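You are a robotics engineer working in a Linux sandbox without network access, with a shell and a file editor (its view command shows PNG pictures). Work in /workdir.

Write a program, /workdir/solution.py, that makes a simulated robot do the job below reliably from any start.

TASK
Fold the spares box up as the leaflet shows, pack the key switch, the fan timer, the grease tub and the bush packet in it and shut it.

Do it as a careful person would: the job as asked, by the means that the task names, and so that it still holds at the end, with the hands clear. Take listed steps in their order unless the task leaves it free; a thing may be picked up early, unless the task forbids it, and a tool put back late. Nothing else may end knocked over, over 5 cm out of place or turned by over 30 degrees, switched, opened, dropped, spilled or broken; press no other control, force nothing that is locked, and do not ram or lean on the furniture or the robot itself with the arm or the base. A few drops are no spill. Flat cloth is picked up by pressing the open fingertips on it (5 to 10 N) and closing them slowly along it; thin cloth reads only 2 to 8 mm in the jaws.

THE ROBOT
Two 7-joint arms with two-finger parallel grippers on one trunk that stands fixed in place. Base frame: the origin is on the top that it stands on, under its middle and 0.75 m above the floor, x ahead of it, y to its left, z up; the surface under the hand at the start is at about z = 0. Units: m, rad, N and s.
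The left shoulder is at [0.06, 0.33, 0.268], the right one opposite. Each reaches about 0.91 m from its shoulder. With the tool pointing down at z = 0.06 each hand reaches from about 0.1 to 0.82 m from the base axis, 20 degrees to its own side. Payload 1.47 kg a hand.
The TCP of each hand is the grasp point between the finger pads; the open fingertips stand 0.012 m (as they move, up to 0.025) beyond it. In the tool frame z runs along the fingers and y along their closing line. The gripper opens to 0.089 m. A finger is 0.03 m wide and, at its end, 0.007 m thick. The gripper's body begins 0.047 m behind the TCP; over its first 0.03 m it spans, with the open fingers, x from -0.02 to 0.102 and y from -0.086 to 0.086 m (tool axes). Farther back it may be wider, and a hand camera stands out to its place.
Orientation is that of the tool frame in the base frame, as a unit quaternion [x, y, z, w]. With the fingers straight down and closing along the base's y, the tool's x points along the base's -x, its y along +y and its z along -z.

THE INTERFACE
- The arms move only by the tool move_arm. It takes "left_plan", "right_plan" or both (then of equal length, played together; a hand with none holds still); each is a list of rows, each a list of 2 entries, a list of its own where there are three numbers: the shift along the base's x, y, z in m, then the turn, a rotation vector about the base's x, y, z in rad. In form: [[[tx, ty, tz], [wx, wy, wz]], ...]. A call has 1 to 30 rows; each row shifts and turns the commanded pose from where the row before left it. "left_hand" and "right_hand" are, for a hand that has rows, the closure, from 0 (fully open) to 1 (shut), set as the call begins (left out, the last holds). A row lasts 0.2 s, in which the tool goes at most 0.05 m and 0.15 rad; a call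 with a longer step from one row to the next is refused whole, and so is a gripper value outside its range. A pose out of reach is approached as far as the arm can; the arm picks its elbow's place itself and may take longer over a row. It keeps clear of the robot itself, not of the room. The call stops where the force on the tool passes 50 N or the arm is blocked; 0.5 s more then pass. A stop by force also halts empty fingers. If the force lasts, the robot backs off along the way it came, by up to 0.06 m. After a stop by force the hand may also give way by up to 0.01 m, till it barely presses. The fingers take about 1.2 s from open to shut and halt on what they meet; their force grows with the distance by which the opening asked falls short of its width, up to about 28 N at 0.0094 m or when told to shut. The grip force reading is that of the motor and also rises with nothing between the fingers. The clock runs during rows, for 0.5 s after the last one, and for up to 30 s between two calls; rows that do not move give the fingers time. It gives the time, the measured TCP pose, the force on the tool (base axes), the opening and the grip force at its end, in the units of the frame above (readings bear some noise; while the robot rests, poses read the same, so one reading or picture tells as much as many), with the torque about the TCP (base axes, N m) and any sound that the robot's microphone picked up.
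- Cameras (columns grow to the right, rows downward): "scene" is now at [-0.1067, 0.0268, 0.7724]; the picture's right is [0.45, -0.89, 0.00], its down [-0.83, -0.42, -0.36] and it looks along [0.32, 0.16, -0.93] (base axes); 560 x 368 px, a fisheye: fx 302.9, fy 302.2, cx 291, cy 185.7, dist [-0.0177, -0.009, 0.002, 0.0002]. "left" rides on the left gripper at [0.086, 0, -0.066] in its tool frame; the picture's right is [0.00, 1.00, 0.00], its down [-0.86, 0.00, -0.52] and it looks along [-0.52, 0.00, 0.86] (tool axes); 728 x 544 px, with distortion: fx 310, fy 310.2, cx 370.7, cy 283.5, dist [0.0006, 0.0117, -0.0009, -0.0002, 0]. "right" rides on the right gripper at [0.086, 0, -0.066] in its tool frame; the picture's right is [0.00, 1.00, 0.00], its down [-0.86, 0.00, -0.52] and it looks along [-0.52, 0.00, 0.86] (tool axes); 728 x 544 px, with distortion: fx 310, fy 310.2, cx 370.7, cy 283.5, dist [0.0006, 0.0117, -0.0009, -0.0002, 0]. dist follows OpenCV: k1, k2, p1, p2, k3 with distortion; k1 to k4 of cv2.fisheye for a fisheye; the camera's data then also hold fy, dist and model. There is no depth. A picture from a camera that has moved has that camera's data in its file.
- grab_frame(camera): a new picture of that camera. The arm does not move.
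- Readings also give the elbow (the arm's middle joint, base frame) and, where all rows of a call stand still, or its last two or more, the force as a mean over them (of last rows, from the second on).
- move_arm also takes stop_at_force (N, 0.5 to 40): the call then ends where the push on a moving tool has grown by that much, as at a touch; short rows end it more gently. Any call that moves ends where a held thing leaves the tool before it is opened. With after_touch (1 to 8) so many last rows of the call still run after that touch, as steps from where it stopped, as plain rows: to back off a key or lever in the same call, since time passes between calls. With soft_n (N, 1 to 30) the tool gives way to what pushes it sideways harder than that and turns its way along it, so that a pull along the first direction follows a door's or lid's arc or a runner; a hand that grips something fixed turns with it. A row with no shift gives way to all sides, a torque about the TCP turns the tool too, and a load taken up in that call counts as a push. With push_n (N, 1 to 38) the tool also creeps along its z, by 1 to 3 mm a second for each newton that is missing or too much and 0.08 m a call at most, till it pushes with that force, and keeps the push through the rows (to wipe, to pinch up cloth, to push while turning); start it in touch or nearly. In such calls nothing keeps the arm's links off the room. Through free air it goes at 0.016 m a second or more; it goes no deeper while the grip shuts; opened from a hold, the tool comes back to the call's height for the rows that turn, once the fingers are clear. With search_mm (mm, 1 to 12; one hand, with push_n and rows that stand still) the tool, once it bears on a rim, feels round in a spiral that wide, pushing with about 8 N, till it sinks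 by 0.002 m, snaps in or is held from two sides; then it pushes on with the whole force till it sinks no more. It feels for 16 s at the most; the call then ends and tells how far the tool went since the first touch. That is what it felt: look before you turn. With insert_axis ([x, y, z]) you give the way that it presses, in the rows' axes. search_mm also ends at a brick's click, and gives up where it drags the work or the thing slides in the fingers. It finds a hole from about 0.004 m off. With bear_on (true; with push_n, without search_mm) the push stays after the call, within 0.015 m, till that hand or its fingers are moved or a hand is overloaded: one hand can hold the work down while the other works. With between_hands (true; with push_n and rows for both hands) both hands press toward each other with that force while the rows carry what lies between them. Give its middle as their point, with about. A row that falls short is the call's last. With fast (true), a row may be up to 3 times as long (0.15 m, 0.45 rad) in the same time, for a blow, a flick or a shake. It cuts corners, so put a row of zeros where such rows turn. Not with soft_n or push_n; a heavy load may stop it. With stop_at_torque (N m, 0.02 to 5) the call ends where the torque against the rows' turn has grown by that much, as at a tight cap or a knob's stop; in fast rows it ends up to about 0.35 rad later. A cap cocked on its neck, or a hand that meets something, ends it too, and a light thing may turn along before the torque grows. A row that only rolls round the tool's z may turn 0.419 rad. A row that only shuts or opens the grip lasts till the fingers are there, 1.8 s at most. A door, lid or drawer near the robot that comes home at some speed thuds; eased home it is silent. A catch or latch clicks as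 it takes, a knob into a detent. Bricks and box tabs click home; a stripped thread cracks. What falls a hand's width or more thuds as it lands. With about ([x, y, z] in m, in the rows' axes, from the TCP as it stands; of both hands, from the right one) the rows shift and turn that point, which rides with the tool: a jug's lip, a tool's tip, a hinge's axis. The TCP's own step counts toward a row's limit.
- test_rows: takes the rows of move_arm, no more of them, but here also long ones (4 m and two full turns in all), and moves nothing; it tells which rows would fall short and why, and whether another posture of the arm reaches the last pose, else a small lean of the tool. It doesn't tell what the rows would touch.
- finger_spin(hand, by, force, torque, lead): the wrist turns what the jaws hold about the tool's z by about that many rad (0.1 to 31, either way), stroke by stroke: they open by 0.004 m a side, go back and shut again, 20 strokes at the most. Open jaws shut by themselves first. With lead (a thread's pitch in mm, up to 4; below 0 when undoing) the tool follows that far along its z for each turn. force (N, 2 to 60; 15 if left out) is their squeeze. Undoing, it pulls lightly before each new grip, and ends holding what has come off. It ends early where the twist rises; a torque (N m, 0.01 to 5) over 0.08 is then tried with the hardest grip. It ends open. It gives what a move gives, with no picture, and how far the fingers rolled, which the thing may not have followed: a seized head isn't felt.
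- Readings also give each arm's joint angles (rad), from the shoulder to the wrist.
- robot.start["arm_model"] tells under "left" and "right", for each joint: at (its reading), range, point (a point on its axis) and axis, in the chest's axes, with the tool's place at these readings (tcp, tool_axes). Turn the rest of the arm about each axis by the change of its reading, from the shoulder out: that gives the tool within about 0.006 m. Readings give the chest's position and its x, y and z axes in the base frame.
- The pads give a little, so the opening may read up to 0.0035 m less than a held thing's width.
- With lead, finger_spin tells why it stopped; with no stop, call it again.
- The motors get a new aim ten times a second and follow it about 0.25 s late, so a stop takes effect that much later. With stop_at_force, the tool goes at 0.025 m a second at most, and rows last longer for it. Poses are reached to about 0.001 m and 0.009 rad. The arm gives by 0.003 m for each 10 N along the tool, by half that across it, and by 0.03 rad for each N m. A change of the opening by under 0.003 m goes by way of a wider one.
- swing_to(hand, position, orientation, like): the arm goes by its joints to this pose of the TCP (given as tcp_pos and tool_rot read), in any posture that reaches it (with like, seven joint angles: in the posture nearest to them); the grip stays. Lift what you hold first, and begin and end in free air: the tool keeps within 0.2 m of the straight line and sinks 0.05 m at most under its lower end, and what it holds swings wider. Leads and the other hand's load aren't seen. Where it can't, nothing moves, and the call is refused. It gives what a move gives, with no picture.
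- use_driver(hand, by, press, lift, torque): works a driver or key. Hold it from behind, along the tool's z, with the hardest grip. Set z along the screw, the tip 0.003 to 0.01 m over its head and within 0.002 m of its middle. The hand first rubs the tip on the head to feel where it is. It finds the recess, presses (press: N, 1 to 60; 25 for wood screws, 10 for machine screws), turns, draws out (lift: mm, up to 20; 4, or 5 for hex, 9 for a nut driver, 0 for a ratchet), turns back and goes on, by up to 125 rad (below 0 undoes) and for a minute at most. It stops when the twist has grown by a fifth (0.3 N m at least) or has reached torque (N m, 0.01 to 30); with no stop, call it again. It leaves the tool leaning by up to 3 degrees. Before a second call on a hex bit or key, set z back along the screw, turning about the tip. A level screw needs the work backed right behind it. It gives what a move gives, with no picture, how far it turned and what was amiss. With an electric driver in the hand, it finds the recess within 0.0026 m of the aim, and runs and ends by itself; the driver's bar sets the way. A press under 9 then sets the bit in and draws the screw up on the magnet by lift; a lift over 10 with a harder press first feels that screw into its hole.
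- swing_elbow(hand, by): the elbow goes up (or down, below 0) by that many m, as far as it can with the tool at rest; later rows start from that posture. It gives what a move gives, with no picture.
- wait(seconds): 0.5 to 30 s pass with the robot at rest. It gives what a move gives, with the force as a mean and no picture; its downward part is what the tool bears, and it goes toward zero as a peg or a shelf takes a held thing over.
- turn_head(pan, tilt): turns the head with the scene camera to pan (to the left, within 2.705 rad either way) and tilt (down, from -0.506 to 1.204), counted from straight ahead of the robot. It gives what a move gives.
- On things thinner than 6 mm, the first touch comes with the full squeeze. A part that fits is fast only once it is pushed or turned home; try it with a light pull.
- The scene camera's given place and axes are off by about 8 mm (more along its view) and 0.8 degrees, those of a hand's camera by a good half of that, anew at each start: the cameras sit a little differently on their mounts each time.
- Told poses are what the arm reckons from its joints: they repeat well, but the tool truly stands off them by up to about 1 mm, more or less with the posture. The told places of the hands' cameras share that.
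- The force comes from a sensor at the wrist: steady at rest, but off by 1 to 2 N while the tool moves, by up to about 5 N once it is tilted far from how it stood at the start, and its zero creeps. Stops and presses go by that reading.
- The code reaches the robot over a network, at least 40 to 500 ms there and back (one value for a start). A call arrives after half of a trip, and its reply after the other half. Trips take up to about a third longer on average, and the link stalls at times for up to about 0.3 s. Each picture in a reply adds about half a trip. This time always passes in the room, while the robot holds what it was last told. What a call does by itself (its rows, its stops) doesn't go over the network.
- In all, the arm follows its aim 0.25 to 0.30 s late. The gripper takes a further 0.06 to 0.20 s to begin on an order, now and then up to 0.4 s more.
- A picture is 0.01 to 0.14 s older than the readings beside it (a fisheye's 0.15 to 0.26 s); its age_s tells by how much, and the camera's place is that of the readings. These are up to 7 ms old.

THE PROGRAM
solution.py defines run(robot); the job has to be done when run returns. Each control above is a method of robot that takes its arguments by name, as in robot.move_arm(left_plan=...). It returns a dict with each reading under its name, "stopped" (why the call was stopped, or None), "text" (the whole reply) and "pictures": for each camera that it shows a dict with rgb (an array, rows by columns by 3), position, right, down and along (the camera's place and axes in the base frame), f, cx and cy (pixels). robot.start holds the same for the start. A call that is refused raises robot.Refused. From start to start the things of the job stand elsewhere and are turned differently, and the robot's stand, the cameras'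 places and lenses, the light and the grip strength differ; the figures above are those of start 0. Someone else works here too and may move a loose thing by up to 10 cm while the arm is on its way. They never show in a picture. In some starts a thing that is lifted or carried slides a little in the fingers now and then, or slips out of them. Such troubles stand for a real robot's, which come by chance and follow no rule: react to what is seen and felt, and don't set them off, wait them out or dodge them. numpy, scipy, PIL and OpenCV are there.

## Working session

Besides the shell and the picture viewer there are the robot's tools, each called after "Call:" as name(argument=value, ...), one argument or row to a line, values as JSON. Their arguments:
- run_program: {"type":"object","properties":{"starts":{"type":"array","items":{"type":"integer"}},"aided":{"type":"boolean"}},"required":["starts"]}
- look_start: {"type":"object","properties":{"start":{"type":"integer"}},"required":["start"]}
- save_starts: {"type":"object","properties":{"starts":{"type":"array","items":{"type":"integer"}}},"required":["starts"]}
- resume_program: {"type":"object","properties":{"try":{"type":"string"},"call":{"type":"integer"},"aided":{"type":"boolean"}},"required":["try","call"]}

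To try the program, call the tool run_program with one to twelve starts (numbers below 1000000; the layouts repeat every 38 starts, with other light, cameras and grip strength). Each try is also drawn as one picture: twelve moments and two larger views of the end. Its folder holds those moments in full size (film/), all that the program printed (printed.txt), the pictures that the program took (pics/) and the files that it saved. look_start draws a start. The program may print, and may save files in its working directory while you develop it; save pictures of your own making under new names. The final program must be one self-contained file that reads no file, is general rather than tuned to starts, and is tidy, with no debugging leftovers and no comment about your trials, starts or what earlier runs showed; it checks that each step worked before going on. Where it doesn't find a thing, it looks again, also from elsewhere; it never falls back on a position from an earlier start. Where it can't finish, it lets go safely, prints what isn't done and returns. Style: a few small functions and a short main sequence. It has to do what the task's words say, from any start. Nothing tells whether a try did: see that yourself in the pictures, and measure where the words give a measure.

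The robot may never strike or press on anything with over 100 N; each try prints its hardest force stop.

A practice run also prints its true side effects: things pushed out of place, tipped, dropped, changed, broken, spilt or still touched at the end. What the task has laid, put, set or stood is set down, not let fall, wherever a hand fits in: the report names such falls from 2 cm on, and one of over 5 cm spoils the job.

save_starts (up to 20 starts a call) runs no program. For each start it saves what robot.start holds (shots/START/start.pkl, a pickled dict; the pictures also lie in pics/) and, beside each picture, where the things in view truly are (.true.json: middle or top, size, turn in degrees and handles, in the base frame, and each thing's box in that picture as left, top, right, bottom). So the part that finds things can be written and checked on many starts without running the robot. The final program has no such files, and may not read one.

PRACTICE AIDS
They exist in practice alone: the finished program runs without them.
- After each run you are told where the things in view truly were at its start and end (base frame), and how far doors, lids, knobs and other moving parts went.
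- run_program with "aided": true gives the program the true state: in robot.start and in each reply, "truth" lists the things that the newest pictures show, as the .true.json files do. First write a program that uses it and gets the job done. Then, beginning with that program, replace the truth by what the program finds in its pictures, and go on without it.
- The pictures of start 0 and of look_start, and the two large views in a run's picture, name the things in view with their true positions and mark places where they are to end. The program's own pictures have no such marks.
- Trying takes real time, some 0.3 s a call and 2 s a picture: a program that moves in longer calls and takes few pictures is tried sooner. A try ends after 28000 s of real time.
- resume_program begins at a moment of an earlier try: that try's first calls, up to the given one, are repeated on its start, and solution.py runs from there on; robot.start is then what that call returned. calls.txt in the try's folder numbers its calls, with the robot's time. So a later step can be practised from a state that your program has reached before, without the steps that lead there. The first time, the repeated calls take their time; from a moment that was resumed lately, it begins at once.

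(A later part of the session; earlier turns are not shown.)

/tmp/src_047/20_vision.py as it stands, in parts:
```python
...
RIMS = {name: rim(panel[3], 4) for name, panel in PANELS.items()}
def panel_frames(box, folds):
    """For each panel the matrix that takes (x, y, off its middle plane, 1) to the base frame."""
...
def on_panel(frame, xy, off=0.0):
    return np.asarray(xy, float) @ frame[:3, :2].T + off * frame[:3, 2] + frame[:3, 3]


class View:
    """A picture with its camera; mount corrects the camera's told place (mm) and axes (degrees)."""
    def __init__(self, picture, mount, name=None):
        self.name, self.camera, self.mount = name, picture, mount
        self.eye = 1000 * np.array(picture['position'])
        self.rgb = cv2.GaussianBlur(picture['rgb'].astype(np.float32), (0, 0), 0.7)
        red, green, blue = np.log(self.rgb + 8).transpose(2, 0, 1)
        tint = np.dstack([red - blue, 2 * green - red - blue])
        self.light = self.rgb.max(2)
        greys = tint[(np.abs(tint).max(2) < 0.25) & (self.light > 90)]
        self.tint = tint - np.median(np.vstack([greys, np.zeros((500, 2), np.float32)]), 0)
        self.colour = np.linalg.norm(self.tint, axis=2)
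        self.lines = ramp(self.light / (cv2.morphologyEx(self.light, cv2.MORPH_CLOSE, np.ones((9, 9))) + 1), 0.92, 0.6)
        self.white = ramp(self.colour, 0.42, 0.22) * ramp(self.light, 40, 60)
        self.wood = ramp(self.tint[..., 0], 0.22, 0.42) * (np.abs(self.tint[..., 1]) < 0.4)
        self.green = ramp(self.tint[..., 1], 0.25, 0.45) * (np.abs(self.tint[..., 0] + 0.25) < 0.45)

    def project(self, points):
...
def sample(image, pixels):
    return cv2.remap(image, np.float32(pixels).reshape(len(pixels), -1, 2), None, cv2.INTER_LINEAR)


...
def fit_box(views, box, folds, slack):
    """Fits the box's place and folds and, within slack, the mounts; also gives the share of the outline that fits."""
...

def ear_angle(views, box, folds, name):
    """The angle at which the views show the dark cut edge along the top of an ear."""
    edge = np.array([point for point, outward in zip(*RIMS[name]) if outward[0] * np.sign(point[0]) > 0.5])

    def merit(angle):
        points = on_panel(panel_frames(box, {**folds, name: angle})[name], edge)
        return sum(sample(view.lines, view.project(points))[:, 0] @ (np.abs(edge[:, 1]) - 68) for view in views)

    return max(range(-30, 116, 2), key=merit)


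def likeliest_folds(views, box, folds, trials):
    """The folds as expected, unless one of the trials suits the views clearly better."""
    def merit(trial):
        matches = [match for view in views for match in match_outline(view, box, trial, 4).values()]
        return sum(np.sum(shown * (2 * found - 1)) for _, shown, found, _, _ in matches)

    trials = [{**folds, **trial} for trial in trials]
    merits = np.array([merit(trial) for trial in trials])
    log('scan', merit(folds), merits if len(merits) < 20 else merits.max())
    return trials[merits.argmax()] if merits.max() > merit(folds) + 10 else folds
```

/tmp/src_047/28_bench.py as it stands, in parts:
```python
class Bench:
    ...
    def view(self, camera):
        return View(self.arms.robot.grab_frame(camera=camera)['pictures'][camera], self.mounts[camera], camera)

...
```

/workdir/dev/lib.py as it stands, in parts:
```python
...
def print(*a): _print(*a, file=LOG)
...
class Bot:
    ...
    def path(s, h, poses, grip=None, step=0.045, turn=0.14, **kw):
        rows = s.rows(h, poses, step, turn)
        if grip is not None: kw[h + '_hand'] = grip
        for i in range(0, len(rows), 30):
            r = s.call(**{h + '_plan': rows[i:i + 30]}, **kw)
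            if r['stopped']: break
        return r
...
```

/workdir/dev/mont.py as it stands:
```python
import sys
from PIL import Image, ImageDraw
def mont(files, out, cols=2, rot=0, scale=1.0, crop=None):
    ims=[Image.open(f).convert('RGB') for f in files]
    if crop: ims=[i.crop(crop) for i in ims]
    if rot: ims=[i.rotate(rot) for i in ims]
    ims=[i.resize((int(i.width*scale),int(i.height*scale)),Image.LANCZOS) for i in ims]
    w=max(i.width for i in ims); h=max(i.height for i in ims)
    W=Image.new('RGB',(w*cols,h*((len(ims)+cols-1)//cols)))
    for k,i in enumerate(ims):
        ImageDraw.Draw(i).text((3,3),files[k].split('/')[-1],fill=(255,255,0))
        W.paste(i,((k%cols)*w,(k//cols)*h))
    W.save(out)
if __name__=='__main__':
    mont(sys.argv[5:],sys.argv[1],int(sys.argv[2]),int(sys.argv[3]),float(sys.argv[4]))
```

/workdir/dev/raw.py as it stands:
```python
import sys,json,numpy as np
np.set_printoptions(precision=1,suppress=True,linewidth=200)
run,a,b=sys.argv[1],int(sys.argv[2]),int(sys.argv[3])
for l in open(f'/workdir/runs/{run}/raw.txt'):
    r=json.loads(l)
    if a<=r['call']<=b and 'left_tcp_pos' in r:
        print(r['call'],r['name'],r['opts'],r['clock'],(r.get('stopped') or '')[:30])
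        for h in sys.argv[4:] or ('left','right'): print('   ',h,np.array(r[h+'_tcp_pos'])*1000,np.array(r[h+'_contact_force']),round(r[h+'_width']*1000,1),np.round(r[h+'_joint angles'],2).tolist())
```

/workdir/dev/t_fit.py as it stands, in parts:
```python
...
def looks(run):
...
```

```bash
cd /workdir && ls runs/047_start29/pics | head -5; ls runs/047_start29/pics | wc -l; grep -n "grab_frame" runs/047_start29/calls.txt | sed -n 30,50p | cut -c1-60; ls runs/047_start29/pics | grep png | tr '\n' ' ' | cut -c1-1200; python3 dev/raw.py 047_start2 113 115 left | cut -c1-120
```

```text
000_left.json
000_left.png
000_right.json
000_right.png
000_scene.json
118
152:152 310.5 s grab_frame
153:153 310.9 s grab_frame
180:180 362.0 s grab_frame
181:181 362.4 s grab_frame
191:191 386.7 s grab_frame
192:192 387.1 s grab_frame
203:203 412.4 s grab_frame
204:204 412.8 s grab_frame
214:214 436.5 s grab_frame
215:215 436.8 s grab_frame
225:225 460.7 s grab_frame
226:226 461.0 s grab_frame
236:236 484.0 s grab_frame
237:237 484.4 s grab_frame
247:247 507.7 s grab_frame
248:248 508.1 s grab_frame
258:258 531.8 s grab_frame
259:259 532.2 s grab_frame
278:278 561.7 s grab_frame
287:287 574.5 s grab_frame
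296:296 587.2 s grab_frame
000_left.png 000_right.png 000_scene.png 006_left.png 007_right.png 011_left.png 012_right.png 013_scene.png 019_left.png 020_right.png 025_right.png 038_right.png 042_right.png 057_right.png 061_right.png 073_right.png 078_right.png 088_right.png 092_right.png 101_right.png 105_right.png 108_right.png 113_right.png 117_left.png 122_left.png 126_left.png 131_right.png 140_right.png 143_left.png 144_right.png 175_left.png 176_right.png 185_left.png 186_right.png 216_left.png 217_right.png 228_left.png 229_right.png 241_left.png 242_right.png 253_left.png 254_right.png 265_left.png 266_right.png 277_left.png 278_right.png 289_left.png 290_right.png 301_left.png 302_right.png 322_left.png 331_left.png 340_left.png 350_left.png 353_left.png 354_right.png 374_left.png 383_left.png 399_left.png 
113 move_arm {'push_n': 32.795412773975265, 'bear_on': True} 190.6 
    left [ 366.2 -128.3   27.8] [-5.9  9.2 35.3] 0.0 [0.83, 0.63, 0.08, 1.76, 0.23, 0.89, 1.96]
114 move_arm {'stop_at_force': 2.0} 192.2 stopped in row 6 (right hand):
    left [ 366.1 -128.4   28.6] [-1.3  1.2  2.9] 0.0 [0.83, 0.63, 0.08, 1.76, 0.23, 0.9, 1.96]
115 move_arm {} 193.9 
    left [ 366.3 -128.5   28.7] [-1.2  1.2  3.1] 0.0 [0.83, 0.63, 0.08, 1.76, 0.23, 0.9, 1.96]
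```

```bash
cd /workdir && P=runs/047_start29/pics; python3 dev/mont.py /tmp/m.png 2 0 0.8 $P/216_left.png $P/217_right.png $P/253_left.png $P/254_right.png
```

```text
(no output)
```

View /tmp/m.png

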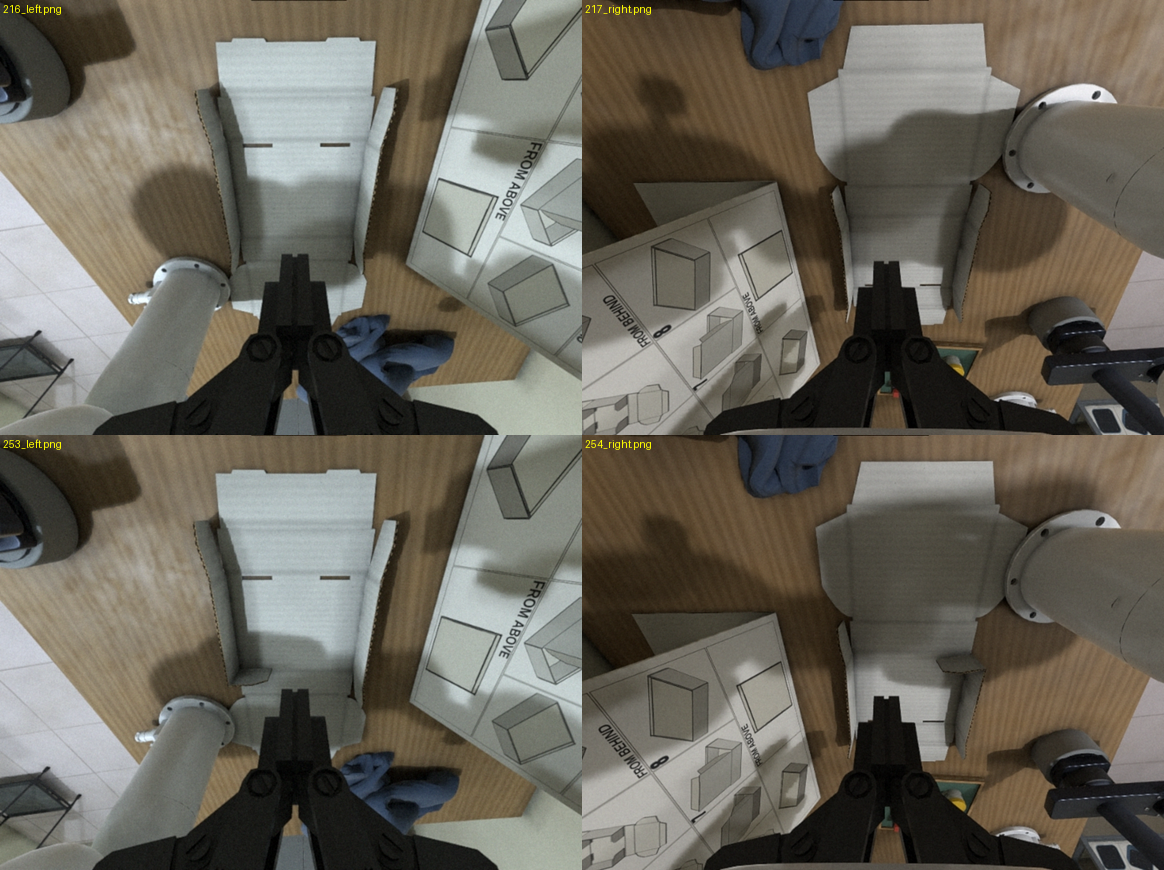

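```bash
cd /workdir && sed -n '/== near side/,/== far back ear/p' runs/047_start29/log.txt | cut -c1-150 | head -22; python3 dev/raw.py 047_start29 182 188 right | cut -c1-130; python3 dev/raw.py 047_start29 217 221 right | cut -c1-130; grep -E "slide|calib" runs/047_start29/log.txt | tail -5 | cut -c1-140
```

```text
[144] == near side t=294
[144] carry [ 265. -190.  -10.] 8.0
[147] pinch 2.8 [ 0.3  0.2 -0.1]
[153]   fit q=91 [ 263.6 -190.6   -9.6] err [0.6 0.4 0.4] FS=84/85 FFE=-11/-10 FBE=-11/-10
[159] pressed [-3.2  5.4 24.2] [ 307.3 -148.8    4.5   60.4   14.7    0.4]
[160] bear [-4.9 10.5 36. ] [ 307.5 -149.     4.3   60.4   14.5    0.2]
[167] edge 0.3 [-3.   0.1] [-10.    0.9   1.6]
[168] lifted 12 [ 8.1 -3.4] -1.1
[169] lifted 27 [10.8 -6.3] -1.8
[170] lifted 63 [18.5 -5.5] -0.7
[171]   pried
[176] held 151.0 [-5.5 -1.2  8.3]
[181] scan 537 [241 239 241 250 248 253 261 263 272 296 522 530 307]
[181]   fit q=90 [ 264.8 -190.9   -9.1] err [-0.2  0.1 -0.1] FS=84/85 NS=85/85 FFE=-11/-10 NFE=-11/-11 FBE=-10/-10 NBE=-10
[181] == near back ear t=362
[184] pinch 2.8 [0.1 0.5 0.1]
[186] ear [0.7 0.9 0. ] [21.3 11.6] False
[192]   fit q=89 [ 263.9 -187.2   -9.7] err [-0.1  0.8  0.3] FS=84/85 NS=83/83 FFE=-11/-10 NFE=-12/-11 FBE=-10/-10 NBE=-24
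[192] == near back ear t=386
[195] pinch 2.8 [ 0.2  0.5 -0.2]
[197] ear [0.1 0.6 0.3] [20.5 12.6] False
[204]   fit q=89 [ 262.7 -184.3  -10.1] err [ 0.7  0.7 -0.1] FS=84/85 NS=83/83 FFE=-11/-10 NFE=-12/-11 FBE=-10/-10 NBE=-20
182 move_arm {'left_hand': 0.550561797752809, 'right_hand': 1.0} 367.6 
    right [ 126.8 -252.    45.1] [0.4 1.  0.2] 0.0 [0.32, -0.68, 0.44, 3.15, 0.44, 1.1, 1.71]
183 move_arm {} 368.5 
    right [ 127.5 -252.4   45. ] [-0.1  0.9  0. ] 0.0 [0.32, -0.68, 0.44, 3.15, 0.44, 1.1, 1.7]
184 move_arm {'left_hand': 1.0} 371.1 
    right [ 127.6 -252.3   45. ] [ 0.   1.1 -0.1] 0.0 [0.32, -0.68, 0.44, 3.15, 0.44, 1.1, 1.7]
185 move_arm {} 377.8 
    right [ 204.5 -222.8   44.5] [0.6 1.  0. ] 0.0 [0.11, -0.28, 0.48, 2.89, 0.27, 0.94, 1.72]
186 move_arm {} 378.9 
    right [ 204.5 -222.8   44.5] [0.7 0.9 0. ] 0.0 [0.11, -0.28, 0.48, 2.89, 0.27, 0.94, 1.72]
187 move_arm {} 380.4 
    right [ 210.9 -246.6   44.6] [0.  0.7 0.3] 0.0 [0.06, -0.3, 0.43, 2.91, 0.22, 0.94, 1.66]
188 move_arm {'left_hand': 0.550561797752809} 382.6 
    right [ 210.8 -246.2   44.6] [-0.4  0.9  0.2] 0.0 [0.06, -0.3, 0.43, 2.91, 0.22, 0.94, 1.66]
217 move_arm {} 442.4 
    right [ 122.7 -239.6   44.8] [-0.3  0.8  0.3] 0.0 [0.44, -0.66, 0.43, 3.14, 0.44, 1.07, 1.84]
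218 move_arm {'left_hand': 1.0} 444.9 
    right [ 122.4 -239.6   44.8] [0.1 0.5 0.3] 0.0 [0.45, -0.66, 0.43, 3.14, 0.44, 1.07, 1.84]
219 move_arm {} 451.7 
    right [ 196.  -206.7   44.3] [0.2 0.7 0.1] 0.0 [0.23, -0.28, 0.46, 2.89, 0.26, 0.92, 1.84]
220 move_arm {} 453.0 
    right [ 196.  -206.7   44.3] [0.2 0.7 0.2] 0.0 [0.23, -0.28, 0.46, 2.89, 0.26, 0.92, 1.84]
221 move_arm {} 454.5 
    right [ 206.4 -231.8   44.1] [-0.3  0.5 -0.2] 0.0 [0.17, -0.3, 0.41, 2.91, 0.2, 0.92, 1.78]
[55] slide [ 240. -185.    0.] [-45 138] [  88 -195] 49 [ 240. -185.    0.] -8.0
[67] slide [ 240. -185.    0.] [-45 138] [  35 -255] 49 [ 240. -185.    0.] -3.1
[88] calibrate right [ 2.6  1.   4.9 -2.8  4.8  2.5] [ 244.  -193.2   -0.1] [ 244. -193.    0.] 95.7
[100] calibrate left [-0.7 -1.8 -1.4  3.7 -1.1 -0.5] [ 245.6 -192.8    0.2] [ 244. -193.    0.] 93.1
[100] slide [ 240. -185.    0.] [-45 138] [  35 -255] 49 [ 240. -185.    0.] -8.0
```

```bash
cd /workdir && cat src/24_table.py
```

```text
CELL = 4.0
GROUND = np.dstack(np.meshgrid(np.arange(-200, 700, CELL), np.arange(-800, 900, CELL), 0.0, indexing='ij'))
TRAY, TRAY_FLOOR = np.array(across([(100, -100), (100, 100)])), 8.0
BLANK = np.vstack([rim(panel[3], 40)[0] for panel in PANELS.values()])
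FLAT_ROOM = np.vstack([BLANK, [(171, -45), (171, 45), (0, 207)]])
SIDED_ROOM = np.vstack([BLANK[BLANK[:, 0] < 119], [(140, -110), (140, 110), (-171, -40), (-171, 40), (0, 207)]])
EARED_ROOM = np.vstack([BLANK[np.abs(BLANK[:, 0]) < 119], [(-8, 207), (8, 207)]])
WALLED = np.vstack([rim(across([(88, -248), (88, 73)]), 25)[0], rim(PANELS['tuck'][3], 40)[0],
                    [(0, 95), (-118, -162), (-118, -228)]])
FAR_WING_ROOM = np.vstack([WALLED, [(118, -162), (118, -228), (155, -178)]])
NEAR_WING_ROOM = np.vstack([WALLED, [(-155, -178), (-25, -325), (100, 0), (100, -175)]])


def from_above(views, pick, z=0):
    """The most that any view shows of something at each cell of the table, at height z."""
    return np.max([sample(np.float32(pick(view)), view.project(GROUND + [0, 0, z])) for view in views], 0)


def box_outlines(folds):
    frames = panel_frames([0, 0, 0], folds)
    return [on_panel(frames[name], panel[3])[:, :2] for name, panel in PANELS.items()]


def footprint(outlines, frame, corner=GROUND[0, 0, :2], shape=GROUND.shape[:2]):
    mask = np.zeros(shape, np.float32)
    for outline in outlines:
        cells = (frame[:2] + turned(outline, frame[2]) - corner) / CELL
        cv2.fillPoly(mask, [np.round(cells[:, ::-1]).astype(np.int32)], 1)
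    return mask


def search_shape(evidence, outlines, yaws, margin=5, allowed=np.abs(GROUND[..., 0] - 220) <= 240):
    """The place on the table where a shape best fills the evidence for it, with none around it, and how well."""
    found = []
    for yaw in yaws:
        shape = footprint(outlines, np.array([0, 0, yaw]), -82 * CELL, (165, 165))
        border = cv2.dilate(shape, np.ones((2 * margin + 1,) * 2)) - shape
        score = cv2.filter2D(evidence, -1, (shape - 2 * border) / shape.sum(), borderType=cv2.BORDER_CONSTANT)
        score[~allowed] = -np.inf
        found.append((score.max(), *GROUND.reshape(-1, 3)[score.argmax(), :2], yaw))
    return np.array(max(found)[1:]), max(found)[0]


def search_box(views, folds, last):
    """The box's rough place; once it has folds, it is only sought near its last place."""
    evidence = np.where(from_above(views, lambda v: v.wood) > 0.5, -1, from_above(views, lambda v: v.white))
    if not folds:
        return search_shape(evidence, box_outlines(folds), range(-180, 180, 3))[0]
    around = distance(GROUND[..., :2], last[:2]) < 130
    return search_shape(evidence, box_outlines(folds), last[2] + np.arange(-45, 46, 3), allowed=around)[0]


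def search_tray(views):
    green, wood = (from_above(views, pick, TRAY_FLOOR) for pick in (lambda v: v.green, lambda v: v.wood))
    return search_shape(green - 0.3 * wood * (1 - green), [0.94 * TRAY], range(0, 90, 2))[0]


def free_room(views, box, folds, tray):
    """For each cell, how far the nearest of the other things on the table is (below 0 within one)."""
    own = cv2.dilate(footprint(box_outlines(folds), box), np.ones((7, 7))) > 0
    coloured = from_above(views, lambda v: (v.colour > 0.3) & (v.wood < 0.1)) > 0.5
    upright = (from_above(views, lambda v: v.white) > 0.5) & (GROUND[..., 0] > 390) & ~own
    taken = (coloured | upright) & (from_above(views, lambda v: v.wood) < 0.95)
    taken = ndimage.binary_closing(ndimage.binary_opening(taken, iterations=2), iterations=6)
    taken |= footprint([0.94 * TRAY], tray) > 0
    return CELL * (ndimage.distance_transform_edt(~taken) - ndimage.distance_transform_edt(taken)) - 12


def spread_out(points, places):
    """Points of the box frame in the base frame, for each of many places of the box."""
    flat = np.asarray(points, float) @ [1, 1j]
    moved = flat * np.exp(1j * np.radians(places[..., 2:])) + places[..., :1] + 1j * places[..., 1:2]
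    return np.stack([moved.real, moved.imag], -1)


def clearance(room, points, places):
    cells = np.clip((spread_out(points, places) - GROUND[0, 0, :2]) / CELL + 0.5, 0, np.array(room.shape) - 1)
    return room[cells[..., 0].astype(int), cells[..., 1].astype(int)].min(-1)


def best_place(room, points, wish):
    """A place with room for these points of the box frame: as near to the wished one as may be."""
    places = np.stack(np.meshgrid(np.arange(240, 380, 5), np.arange(-260, 261, 5), np.arange(-15, 16, 5)), -1)
    places = places.reshape(-1, 3).astype(float)
    cost = 8 * np.maximum(6 - clearance(room, points, places), 0) + np.abs(places - [*wish, 0]) @ [1, 0.5, 3]
    return places[cost.argmin()]


def slide_path(room, start, goal):
    """A short way for the flat blank that keeps it off the other things, as many places."""
    def lay(stops):
        ends = np.concatenate([np.broadcast_to(start, (len(stops), 1, 3)), stops,
                               np.broadcast_to(goal, (len(stops), 1, 3))], 1)
        return np.concatenate([np.linspace(ends[:, i], ends[:, i + 1], 17, axis=1)[:, 1:] for i in range(3)], 1)

    random, best = np.random.default_rng(0), np.linspace(start, goal, 4)[1:3]
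    for scatter in (90, 90, 60, 40, 25, 15):
        stops = best + random.normal(size=(400, 2, 3)) * [scatter, scatter, scatter / 3]
        stops[0] = best
        paths = lay(stops)
        steps = np.linalg.norm(np.diff(paths, axis=1, prepend=np.broadcast_to(start, (400, 1, 3))) * [1, 1, 2], axis=2)
        trouble = np.maximum(20 - clearance(room, BLANK, paths), 0) + np.maximum(120 - paths[..., 0], 0) / 4
        best = stops[np.argmin(np.sum(steps * (1 + (trouble / 8) ** 2), 1))]
    return np.vstack([start, lay(best[None])[0]])
```

```bash
cd /workdir && for d in runs/04[4-7]_start*; do n=$(grep -c "== near back ear" $d/log.txt); if [ $n -gt 1 ] || [[ $d == *start2[279] ]]; then echo "${d##*/} $n $(sed -n '/== near back ear/,/== far back ear/p' $d/log.txt | grep -E "ear \[|fit" | sed -E 's/^\[[0-9]+\] +//; s/ear \[[^]]*\]//; s/fit q=[0-9]+ (\[[^]]*\]).*NBE=/\1 /; s/ +/ /g' | tr '\n' ' ' | cut -c1-230)"; fi; done; python3 - <<'E'
import json
for l in open('/workdir/runs/047_start29/raw.txt'):
    r=json.loads(l)
    if r['call'] in (184,185,187): print(r['call'], r['left_tcp_pos'], r['left_contact_force'], r['left_width'], r['right_tool_rot'], r['right_elbow'])
E
sed -n '185p' runs/047_start29/calls.txt | cut -c1-200; ls runs/047_start29 | grep -v state | head -20
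```

```text
044_start13 2  [ 0. -21.] True [323.5 204.8 -1.9] 84/85  [ 0. -24.] True [320.9 210.1 -3.4] 86/87 
044_start22 1  [18.9 4.2] False [ 292.2 -160.5 -0.9] 92/93 
044_start29 3  [21.2 11.7] False [ 263.5 -185.2 -9.3] -12  [20.5 12.6] False [ 262.4 -182.4 -9.7] -24  [19.8 13.4] False [ 262. -179.4 -10. ] 98 
045_start1 2  [ 0. -19.] True [326.7 197.8 -2.1] 84/85  [ 0. -21.] True [326.3 203. -3.5] 88/89 
045_start13 2  [ 0. -23.] True [323.6 212.8 -1.6] 84/84  [ 0. -25.] True [323.1 218.8 -3.1] 88/89 
045_start27 1  [20.5 5.4] False [ 281.3 -159.2 0.4] 90/91 
045_start29 1  [21.3 11.6] False [ 265.9 -186.6 -9.8] 90 
046_start13 2  [ 0. -22.] True [324.4 208.2 -2.2] 84/85  [ 0. -24.] True [323.4 214.9 -3.6] 86/88 
046_start27 1  [19.6 4.9] False [ 285.6 -158.5 0. ] 92/91 
046_start29 1  [21.3 11.6] False [ 265.3 -187.4 -9.9] 90 
047_start1 2  [ 0. -20.] True [325.3 197.9 -2. ] 84/84  [ 0. -22.] True [324.5 203.7 -3.4] 88/89 
047_start13 2  [ 0. -23.] True [323.6 211.7 -1.6] 84/84  [ 0. -25.] True [322. 217.4 -2.9] 86/88 
047_start22 1  [17.7 4.4] False [ 293.2 -150.9 -0.2] 92/93 
047_start27 1  [20.5 5.5] False [ 281.1 -158.2 0.5] 90/91 
047_start29 4  [21.3 11.6] False [ 263.9 -187.2 -9.7] -24  [20.5 12.6] False [ 262.7 -184.3 -10.1] -20  [19.8 13.4] False [ 261.2 -181.9 -10.3] -22  [19.2 13.9] False [ 259.6 -179.8 -10.6] 100 
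047_start4 2  [ 0. -24.] True [308.5 198.1 -2. ] 84/85  [ 0. -26.] True [306.2 204.1 -3.9] 88/89 
184 [0.1865, -0.1343, 0.0411] [0.1, 0.5, 0.1] 0.0028 [0.754, -0.623, -0.11, 0.178] [-0.0879, -0.3561, 0.5249]
185 [0.1865, -0.1344, 0.0411] [-0.5, 0.5, -0.2] 0.0028 [0.754, -0.623, -0.11, 0.178] [0.022, -0.31, 0.563]
187 [0.1865, -0.1343, 0.041] [0.0, 0.7, -0.2] 0.0028 [0.753, -0.623, -0.11, 0.178] [0.019, -0.3101, 0.5619]
185 377.8 s move_arm
calls.txt
film
film.png
log.txt
pics
printed.txt
raw.txt
solution.py
```

```bash
cd /workdir && P=runs/047_start29/pics; python3 -c "
import sys; sys.path.insert(0,'dev')
from mont import mont
mont(['$P/186_right.png','$P/217_right.png','$P/229_right.png'],'/tmp/m.png',3,0,1.8,(400,180,580,420))"
```

```text
(no output)
```

View /tmp/m.png

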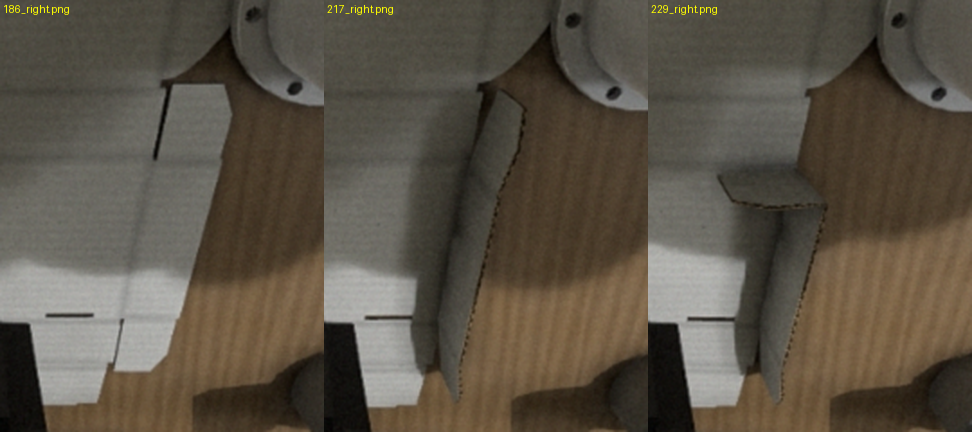

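```bash
cd /workdir && cat > dev/ears.py <<'E'
"""collects the looks after each mark into /tmp/looks.pkl"""
import json,re,glob,os,pickle,zlib,base64,sys
import numpy as np
out=[]
for d in sorted(glob.glob('runs/04[4-9]_start*')+glob.glob('runs/05*_start*')):
    if not os.path.exists(d+'/raw.txt'): continue
    R=[json.loads(l) for l in open(d+'/raw.txt')]
    grabs=[r for r in R if r['name']=='grab_frame']
    pics=sorted(p for p in glob.glob(d+'/pics/*.png') if not os.path.basename(p).startswith('000_'))
    pics.sort(key=lambda p:int(os.path.basename(p).split('_')[0]))
    if len(pics)!=len(grabs) or R[0]['call']!=1: print('skip',d,len(pics),len(grabs)); continue
    P={g['call']:(p,g) for p,g in zip(pics,grabs)}
    marks=[(int(m.group(1)),m.group(2)) for m in (re.match(r'\[(\d+)\] == (.*) t=',l) for l in open(d+'/log.txt')) if m]
    for (c0,n0),(c1,n1) in zip(marks,marks[1:]):
        if c1 in P and c1-1 in P:
            st=pickle.loads(zlib.decompress(base64.b64decode(open(f'{d}/state_{c1}.txt').read())))
            T={t['name'].replace('spares box ',''):t.get('now') for c in (c1-1,c1) for t in P[c][1].get('truth') or []}
            out.append(dict(run=d[5:],name=n0,call=c1,pics=[P[c1-1][0],P[c1][0]],box=st['box'],folds=st['folds'],mounts=st['mounts'],truth=T))
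pickle.dump(out,open('/tmp/looks.pkl','wb')); print(len(out))
E
python3 dev/ears.py; cat runs/047_start29/pics/229_right.json | tr -d '\n ' | cut -c1-500
cat > /tmp/te.py <<'E'
import sys,pickle,json,glob
from PIL import Image
src=''.join(open(f).read() for f in sorted(glob.glob('/workdir/src/*.py'))); exec(src)
def log(*a): pass
def load(p,mounts):
    c=json.load(open(p[:-4]+'.json')); c['rgb']=np.array(Image.open(p).convert('RGB')); n=p[:-4].split('_')[-1]
    return View(c,mounts[n].copy(),n)
LOOKS=pickle.load(open('/tmp/looks.pkl','rb'))
E
cat > /tmp/te1.py <<'E'
exec(open('/tmp/te.py').read())
ims=[]
for L in LOOKS:
    if (L['run'],L['call']) in (('047_start29',192),('047_start1',178)):
        views=[load(p,L['mounts']) for p in L['pics']]; name=L['name']
        box,folds,q=fit_box(views,L['box'],L['folds'],1)
        edge = np.array([point for point, outward in zip(*RIMS[name]) if outward[0] * np.sign(point[0]) > 0.5])
        for v in views:
            im=np.dstack([v.lines*255]*3).astype(np.uint8); im=(0.5*im+0.5*v.rgb).astype(np.uint8)
            c=v.project(on_panel(panel_frames(box,{**folds,name:45})[name],edge)).mean(0).astype(int)
            im=cv2.resize(im,None,fx=3,fy=3)
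            for a in (L['folds'][name],94):
                px=v.project(on_panel(panel_frames(box,{**folds,name:a})[name],edge))
                print(L['run'],v.name,a,np.round(sample(v.lines,px)[:,0],1))
                for p in px: cv2.circle(im,tuple((3*p+1).astype(int)),1,(255,0,0),-1)
            ims.append(im[max(3*c[1]-150,0):3*c[1]+150,3*c[0]-150:3*c[0]+150])
Image.fromarray(np.hstack(ims)).save('/tmp/m.png')
E
python3 /tmp/te1.py
```

```text
648
{"position":[0.2606,-0.4317,0.3152],"right":[-0.9873,0.1588,0.0009],"down":[0.1359,0.8415,0.5228],"along":[0.0823,0.5164,-0.8524],"f":310.0,"cx":370.7,"cy":283.5,"fy":310.2,"dist":[0.0006,0.0117,-0.0009,-0.0002,0],"model":"radial","age_s":0.019}
047_start1 left 28 [0.  0.  0.  0.  0.  0.  0.  0.  0.6 0.  0.  0.  0.  0.1 0.3]
047_start1 left 94 [0.  0.  0.  0.  0.  0.  0.  0.1 0.  0.  0.1 0.3 0.  0.4 0.1]
047_start1 right 28 [0.  0.  0.  0.  0.  0.2 0.3 0.8 1.  0.9 0.6 0.2 0.  0.  0. ]
047_start1 right 94 [0.2 0.1 0.  0.2 0.  0.5 0.2 0.6 0.3 0.5 0.1 0.3 0.1 0.1 0. ]
047_start29 left -24 [0.  0.  0.  0.  0.1 0.  0.  0.  0.2 0.9 1.  1.  1.  0.9 0.6]
047_start29 left 94 [0.1 0.2 0.1 0.  0.1 0.  0.1 0.2 0.2 0.1 0.  0.2 0.1 0.1 0.1]
047_start29 right -24 [0.1 0.  0.  0.  0.  0.  0.  0.  0.  0.  0.  0.  0.  0.  0.1]
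047_start29 right 94 [0.4 0.3 0.1 0.  0.1 0.  0.  0.2 0.  0.  0.  0.3 0.  0.  0. ]
```

View /tmp/m.png

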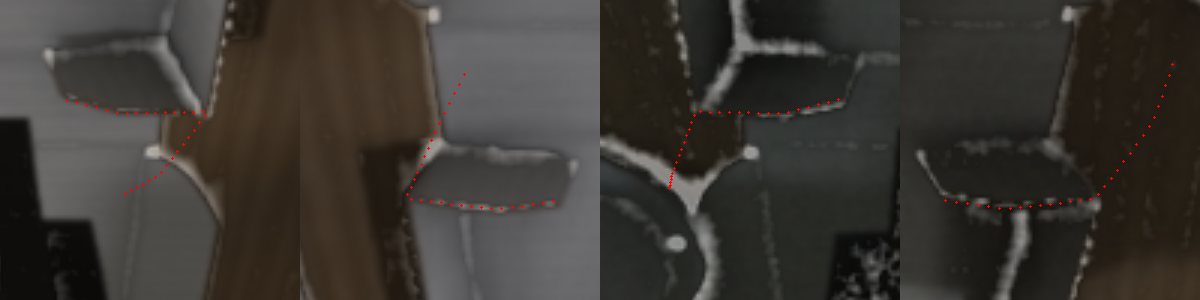

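```bash
cd /workdir && cat > /tmp/te2.py <<'E'
exec(open('/tmp/te.py').read())
TN={'far front ear':'left front ear','near front ear':'right front ear','far back ear':'left back ear','near back ear':'right back ear'}
data=[]; A=np.arange(-30,116,2)
for L in LOOKS:
    if L['name'].endswith(' ear'):
        views=[load(p,L['mounts']) for p in L['pics']]
        box,folds,q=fit_box(views,L['box'],L['folds'],1)
        feats=[]
        for v in views:
            warm=cv2.GaussianBlur(v.tint[...,0],(0,0),0.8)
            feats.append([v.lines, cv2.morphologyEx(warm,cv2.MORPH_TOPHAT,np.ones((7,7))), cv2.morphologyEx(warm,cv2.MORPH_OPEN,np.ones((7,7)))])
        for name in TN:
            t=L['truth'].get(TN[name])
            if t is None: t=92 if name==L['name'] else None
            if t is None or (name!=L['name'] and t>0 ): continue
            edge = np.array([point for point, outward in zip(*RIMS[name]) if outward[0] * np.sign(point[0]) > 0.5])
            pts=[on_panel(panel_frames(box,{**folds,name:a})[name],edge) for a in A]
            S=np.array([[sample(f,v.project(np.array(pts))) for f in F] for v,F in zip(views,feats)])
            data.append((L['run'],L['call'],name,t,TN[name] in L['truth'],np.abs(edge[:,1])-68,S))
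pickle.dump(data,open('/tmp/eardata.pkl','wb')); print(len(data))
E
time python3 /tmp/te2.py
cat > /tmp/te3.py <<'E'
import pickle,numpy as np
D=pickle.load(open('/tmp/eardata.pkl','rb')); A=np.arange(-30,116,2)
def ramp(v,a,b): return np.clip((v-a)/(b-a),0,1)
V={'now':lambda S,w:(S[:,0]@w).sum(0),
'cap.4':lambda S,w:(np.minimum(S[:,0],.4)@w).sum(0),
'warm':lambda S,w:(ramp(S[:,1],.02,.2)@w).sum(0),
'warm.1':lambda S,w:(ramp(S[:,1],.02,.1)@w).sum(0),
'both':lambda S,w:((np.minimum(S[:,0],.4)/.4+ramp(S[:,1],.02,.15))@w).sum(0),
'prodviews':lambda S,w:np.prod(S[:,0]@w+20,0),
'capprod':lambda S,w:np.prod(np.minimum(S[:,0],.4)@w+10,0),
'bothprod':lambda S,w:np.prod((np.minimum(S[:,0],.4)/.4+ramp(S[:,1],.02,.15))@w+40,0),
'bothprod flat':lambda S,w:np.prod((np.minimum(S[:,0],.4)/.4+ramp(S[:,1],.02,.15)).sum(-1)+1,0),
}
for k,f in V.items():
    E=[];miss=[];fp=0;mar=[]
    for run,call,name,t,known,w,S in D:
        m=f(S,w); a=A[m.argmax()]
        if t>60:
            if abs(a-t)>(6 if known else 12): miss.append((run,call,a,round(t)))
            elif known: E.append(a-t)
            mar.append(m[abs(A-t)<12].max()/m[abs(A-t)>16].max())
        elif a>60: fp+=1
    print(k,'n',len(mar),'bias %.1f sd %.1f'%(np.mean(E),np.std(E)),'miss',len(miss),'fp',fp,'of',len(D)-len(mar),'margin',np.round(np.percentile(mar,[0,2,10,50]),2),miss[:3])
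E
python3 /tmp/te3.py
```

```text
507
now n 199 bias -0.7 sd 0.7 miss 10 fp 115 of 308 margin [0.76 0.94 1.19 2.35] [('044_start29', 215, np.int64(-12), 92), ('044_start29', 226, np.int64(-24), 92), ('045_start10', 182, np.int64(28), 96)]
cap.4 n 199 bias -0.7 sd 0.7 miss 0 fp 18 of 308 margin [1.17 1.34 1.58 2.42] []
warm n 199 bias -0.0 sd 0.9 miss 0 fp 187 of 308 margin [1.11 2.31 3.4  9.3 ] []
warm.1 n 199 bias -0.0 sd 0.9 miss 0 fp 153 of 308 margin [1.11 2.33 3.44 9.61] []
both n 199 bias -0.5 sd 0.7 miss 0 fp 110 of 308 margin [1.67 1.95 2.3  3.97] []
prodviews n 199 bias -0.6 sd 0.7 miss 8 fp 73 of 308 margin [0.81 0.93 1.33 3.4 ] [('044_start13', 175, np.int64(28), 97), ('044_start13', 197, np.int64(72), 92), ('045_start10', 182, np.int64(28), 96)]
capprod n 199 bias -0.6 sd 0.7 miss 0 fp 23 of 308 margin [1.14 1.26 1.6  4.5 ] []
bothprod n 199 bias -0.3 sd 0.8 miss 0 fp 83 of 308 margin [2.09 2.95 3.7  9.37] []
bothprod flat n 199 bias -0.2 sd 0.8 miss 0 fp 69 of 308 margin [2.39 2.73 3.67 7.88] []
real	2m19.205s
user	2m18.534s
sys	0m0.468s
```

```bash
cd /workdir && cat >> /tmp/te3.py <<'E'
print()
V['min']=lambda S,w:np.min((np.minimum(S[:,0],.4)/.4+ramp(S[:,1],.02,.15)).mean(-1),0)
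V['warmprod']=lambda S,w:np.prod((ramp(S[:,1],.02,.15)).mean(-1)+.1,0)
V['warmmin']=lambda S,w:np.min((ramp(S[:,1],.02,.15)).mean(-1),0)
V['warmmean']=lambda S,w:np.mean((ramp(S[:,1],.02,.15)).mean(-1),0)
V['warmmean.1']=lambda S,w:np.mean((ramp(S[:,1],.02,.08)).mean(-1),0)
V['bothmean']=lambda S,w:np.mean((np.minimum(S[:,0],.4)/.4+ramp(S[:,1],.02,.15)).mean(-1),0)
for k in ('bothprod flat','min','warmprod','warmmin','warmmean','warmmean.1','bothmean'):
    f=V[k]; pos=[];neg=[];E=[]
    for run,call,name,t,known,w,S in D:
        m=f(S,w); (pos if t>60 else neg).append(m[A>60].max())
        if t>60 and known: E.append(A[m.argmax()]-t)
    print(k,'pos',np.round(np.percentile(pos,[0,2,10,50]),2),'neg',np.round(np.percentile(neg,[50,90,98,100]),2),'err',np.round(np.percentile(E,[0,5,50,95,100]),1))
E
python3 /tmp/te3.py | tail -7
```

```text
bothprod flat pos [ 43.06  52.48  68.11 133.09] neg [ 68.11 101.86 130.25 162.89] err [-2.8 -1.5 -0.3  1.   1.9]
min pos [0.11 0.15 0.21 0.41] neg [0.3  0.47 0.61 0.7 ] err [-84.6  -2.2   0.7   2.7   4.2]
warmprod pos [0.05 0.07 0.1  0.18] neg [0.07 0.09 0.11 0.13] err [-106.8   -1.4    0.2    1.9    3.3]
warmmin pos [0.02 0.03 0.08 0.18] neg [0.1  0.14 0.17 0.22] err [-104.8   -2.     1.2    3.4   13.4]
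warmmean pos [0.14 0.17 0.25 0.4 ] neg [0.17 0.21 0.23 0.26] err [-1.068e+02 -1.300e+00  1.000e-01  1.800e+00  3.300e+00]
warmmean.1 pos [0.29 0.35 0.48 0.59] neg [0.22 0.26 0.29 0.34] err [-106.8   -1.5    0.     1.7    3. ]
bothmean pos [0.44 0.5  0.59 0.87] neg [0.49 0.58 0.65 0.74] err [-2.8 -1.6 -0.6  0.8  1.2]
```

```bash
cd /workdir && python3 - <<'E'
import re
p='src/20_vision.py'; s=open(p).read()
s=s.replace("""        self.lines = ramp(self.light / (cv2.morphologyEx(self.light, cv2.MORPH_CLOSE, np.ones((9, 9))) + 1), 0.92, 0.6)
""","")
old=s[s.index('def ear_angle'):s.index('def likeliest_folds')]
new='''def brown_lines(view):
    """How much each pixel is part of a thin line that is darker and warmer than what lies on both sides of it."""
    dark = view.light / (cv2.morphologyEx(view.light, cv2.MORPH_CLOSE, np.ones((9, 9))) + 1)
    warm = cv2.morphologyEx(cv2.GaussianBlur(view.tint[..., 0], (0, 0), 0.8), cv2.MORPH_TOPHAT, np.ones((7, 7)))
    return ramp(dark, 0.92, 0.8) + ramp(warm, 0.02, 0.15)


def ear_angle(views, box, folds, name):
    """The angle at which the views show the cut edge along the top of an ear, unless it still sticks out."""
    edge = np.array([point for point, outward in zip(*RIMS[name]) if outward[0] * np.sign(point[0]) > 0.5])
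    angles = np.arange(30, 116, 2)
    points = np.array([on_panel(panel_frames(box, {**folds, name: angle})[name], edge) for angle in angles])
    merits = np.prod([1 + sample(brown_lines(view), view.project(points)).sum(1) for view in views], 0)
    return likeliest_folds(views, box, {**folds, name: angles[merits.argmax()]},
                           [{name: angle} for angle in range(-26, 30, 8)])[name]


'''
open(p,'w').write(s.replace(old,new))
E
grep -n "\.lines" src/*.py; cat > /tmp/te4.py <<'E'
exec(open('/tmp/te.py').read())
TN={'far front ear':'left front ear','near front ear':'right front ear','far back ear':'left back ear','near back ear':'right back ear'}
E=[];miss=[];fp=[];n=0
for k,L in enumerate(LOOKS):
    if L['name'].endswith(' ear'):
        views=[load(p,L['mounts']) for p in L['pics']]
        box,folds,q=fit_box(views,L['box'],{**L['folds'],L['name']:91},1)
        for name in TN:
            t=L['truth'].get(TN[name])
            if name==L['name']:
                a=ear_angle(views,box,folds,name)
                if abs(a-(t or 92))>(5 if t else 12): miss.append((L['run'],L['call'],a,t))
                elif t: E.append(a-t)
            elif t is not None and t<0 and k%2:
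                a=ear_angle(views,box,folds,name); n+=1
                if a>60: fp.append((L['run'],L['call'],name,int(a),t))
print(np.mean(E),np.std(E),miss,len(fp),n,fp[:8])
E
time python3 /tmp/te4.py
```

```text
-0.2757894736842105 0.7817949373715096 [] 2 156 [('044_start0', 189, 'far front ear', 82, -35.7), ('044_start29', 226, 'far front ear', 84, -35.4)]
real	2m53.699s
user	2m53.475s
sys	0m0.332s
```

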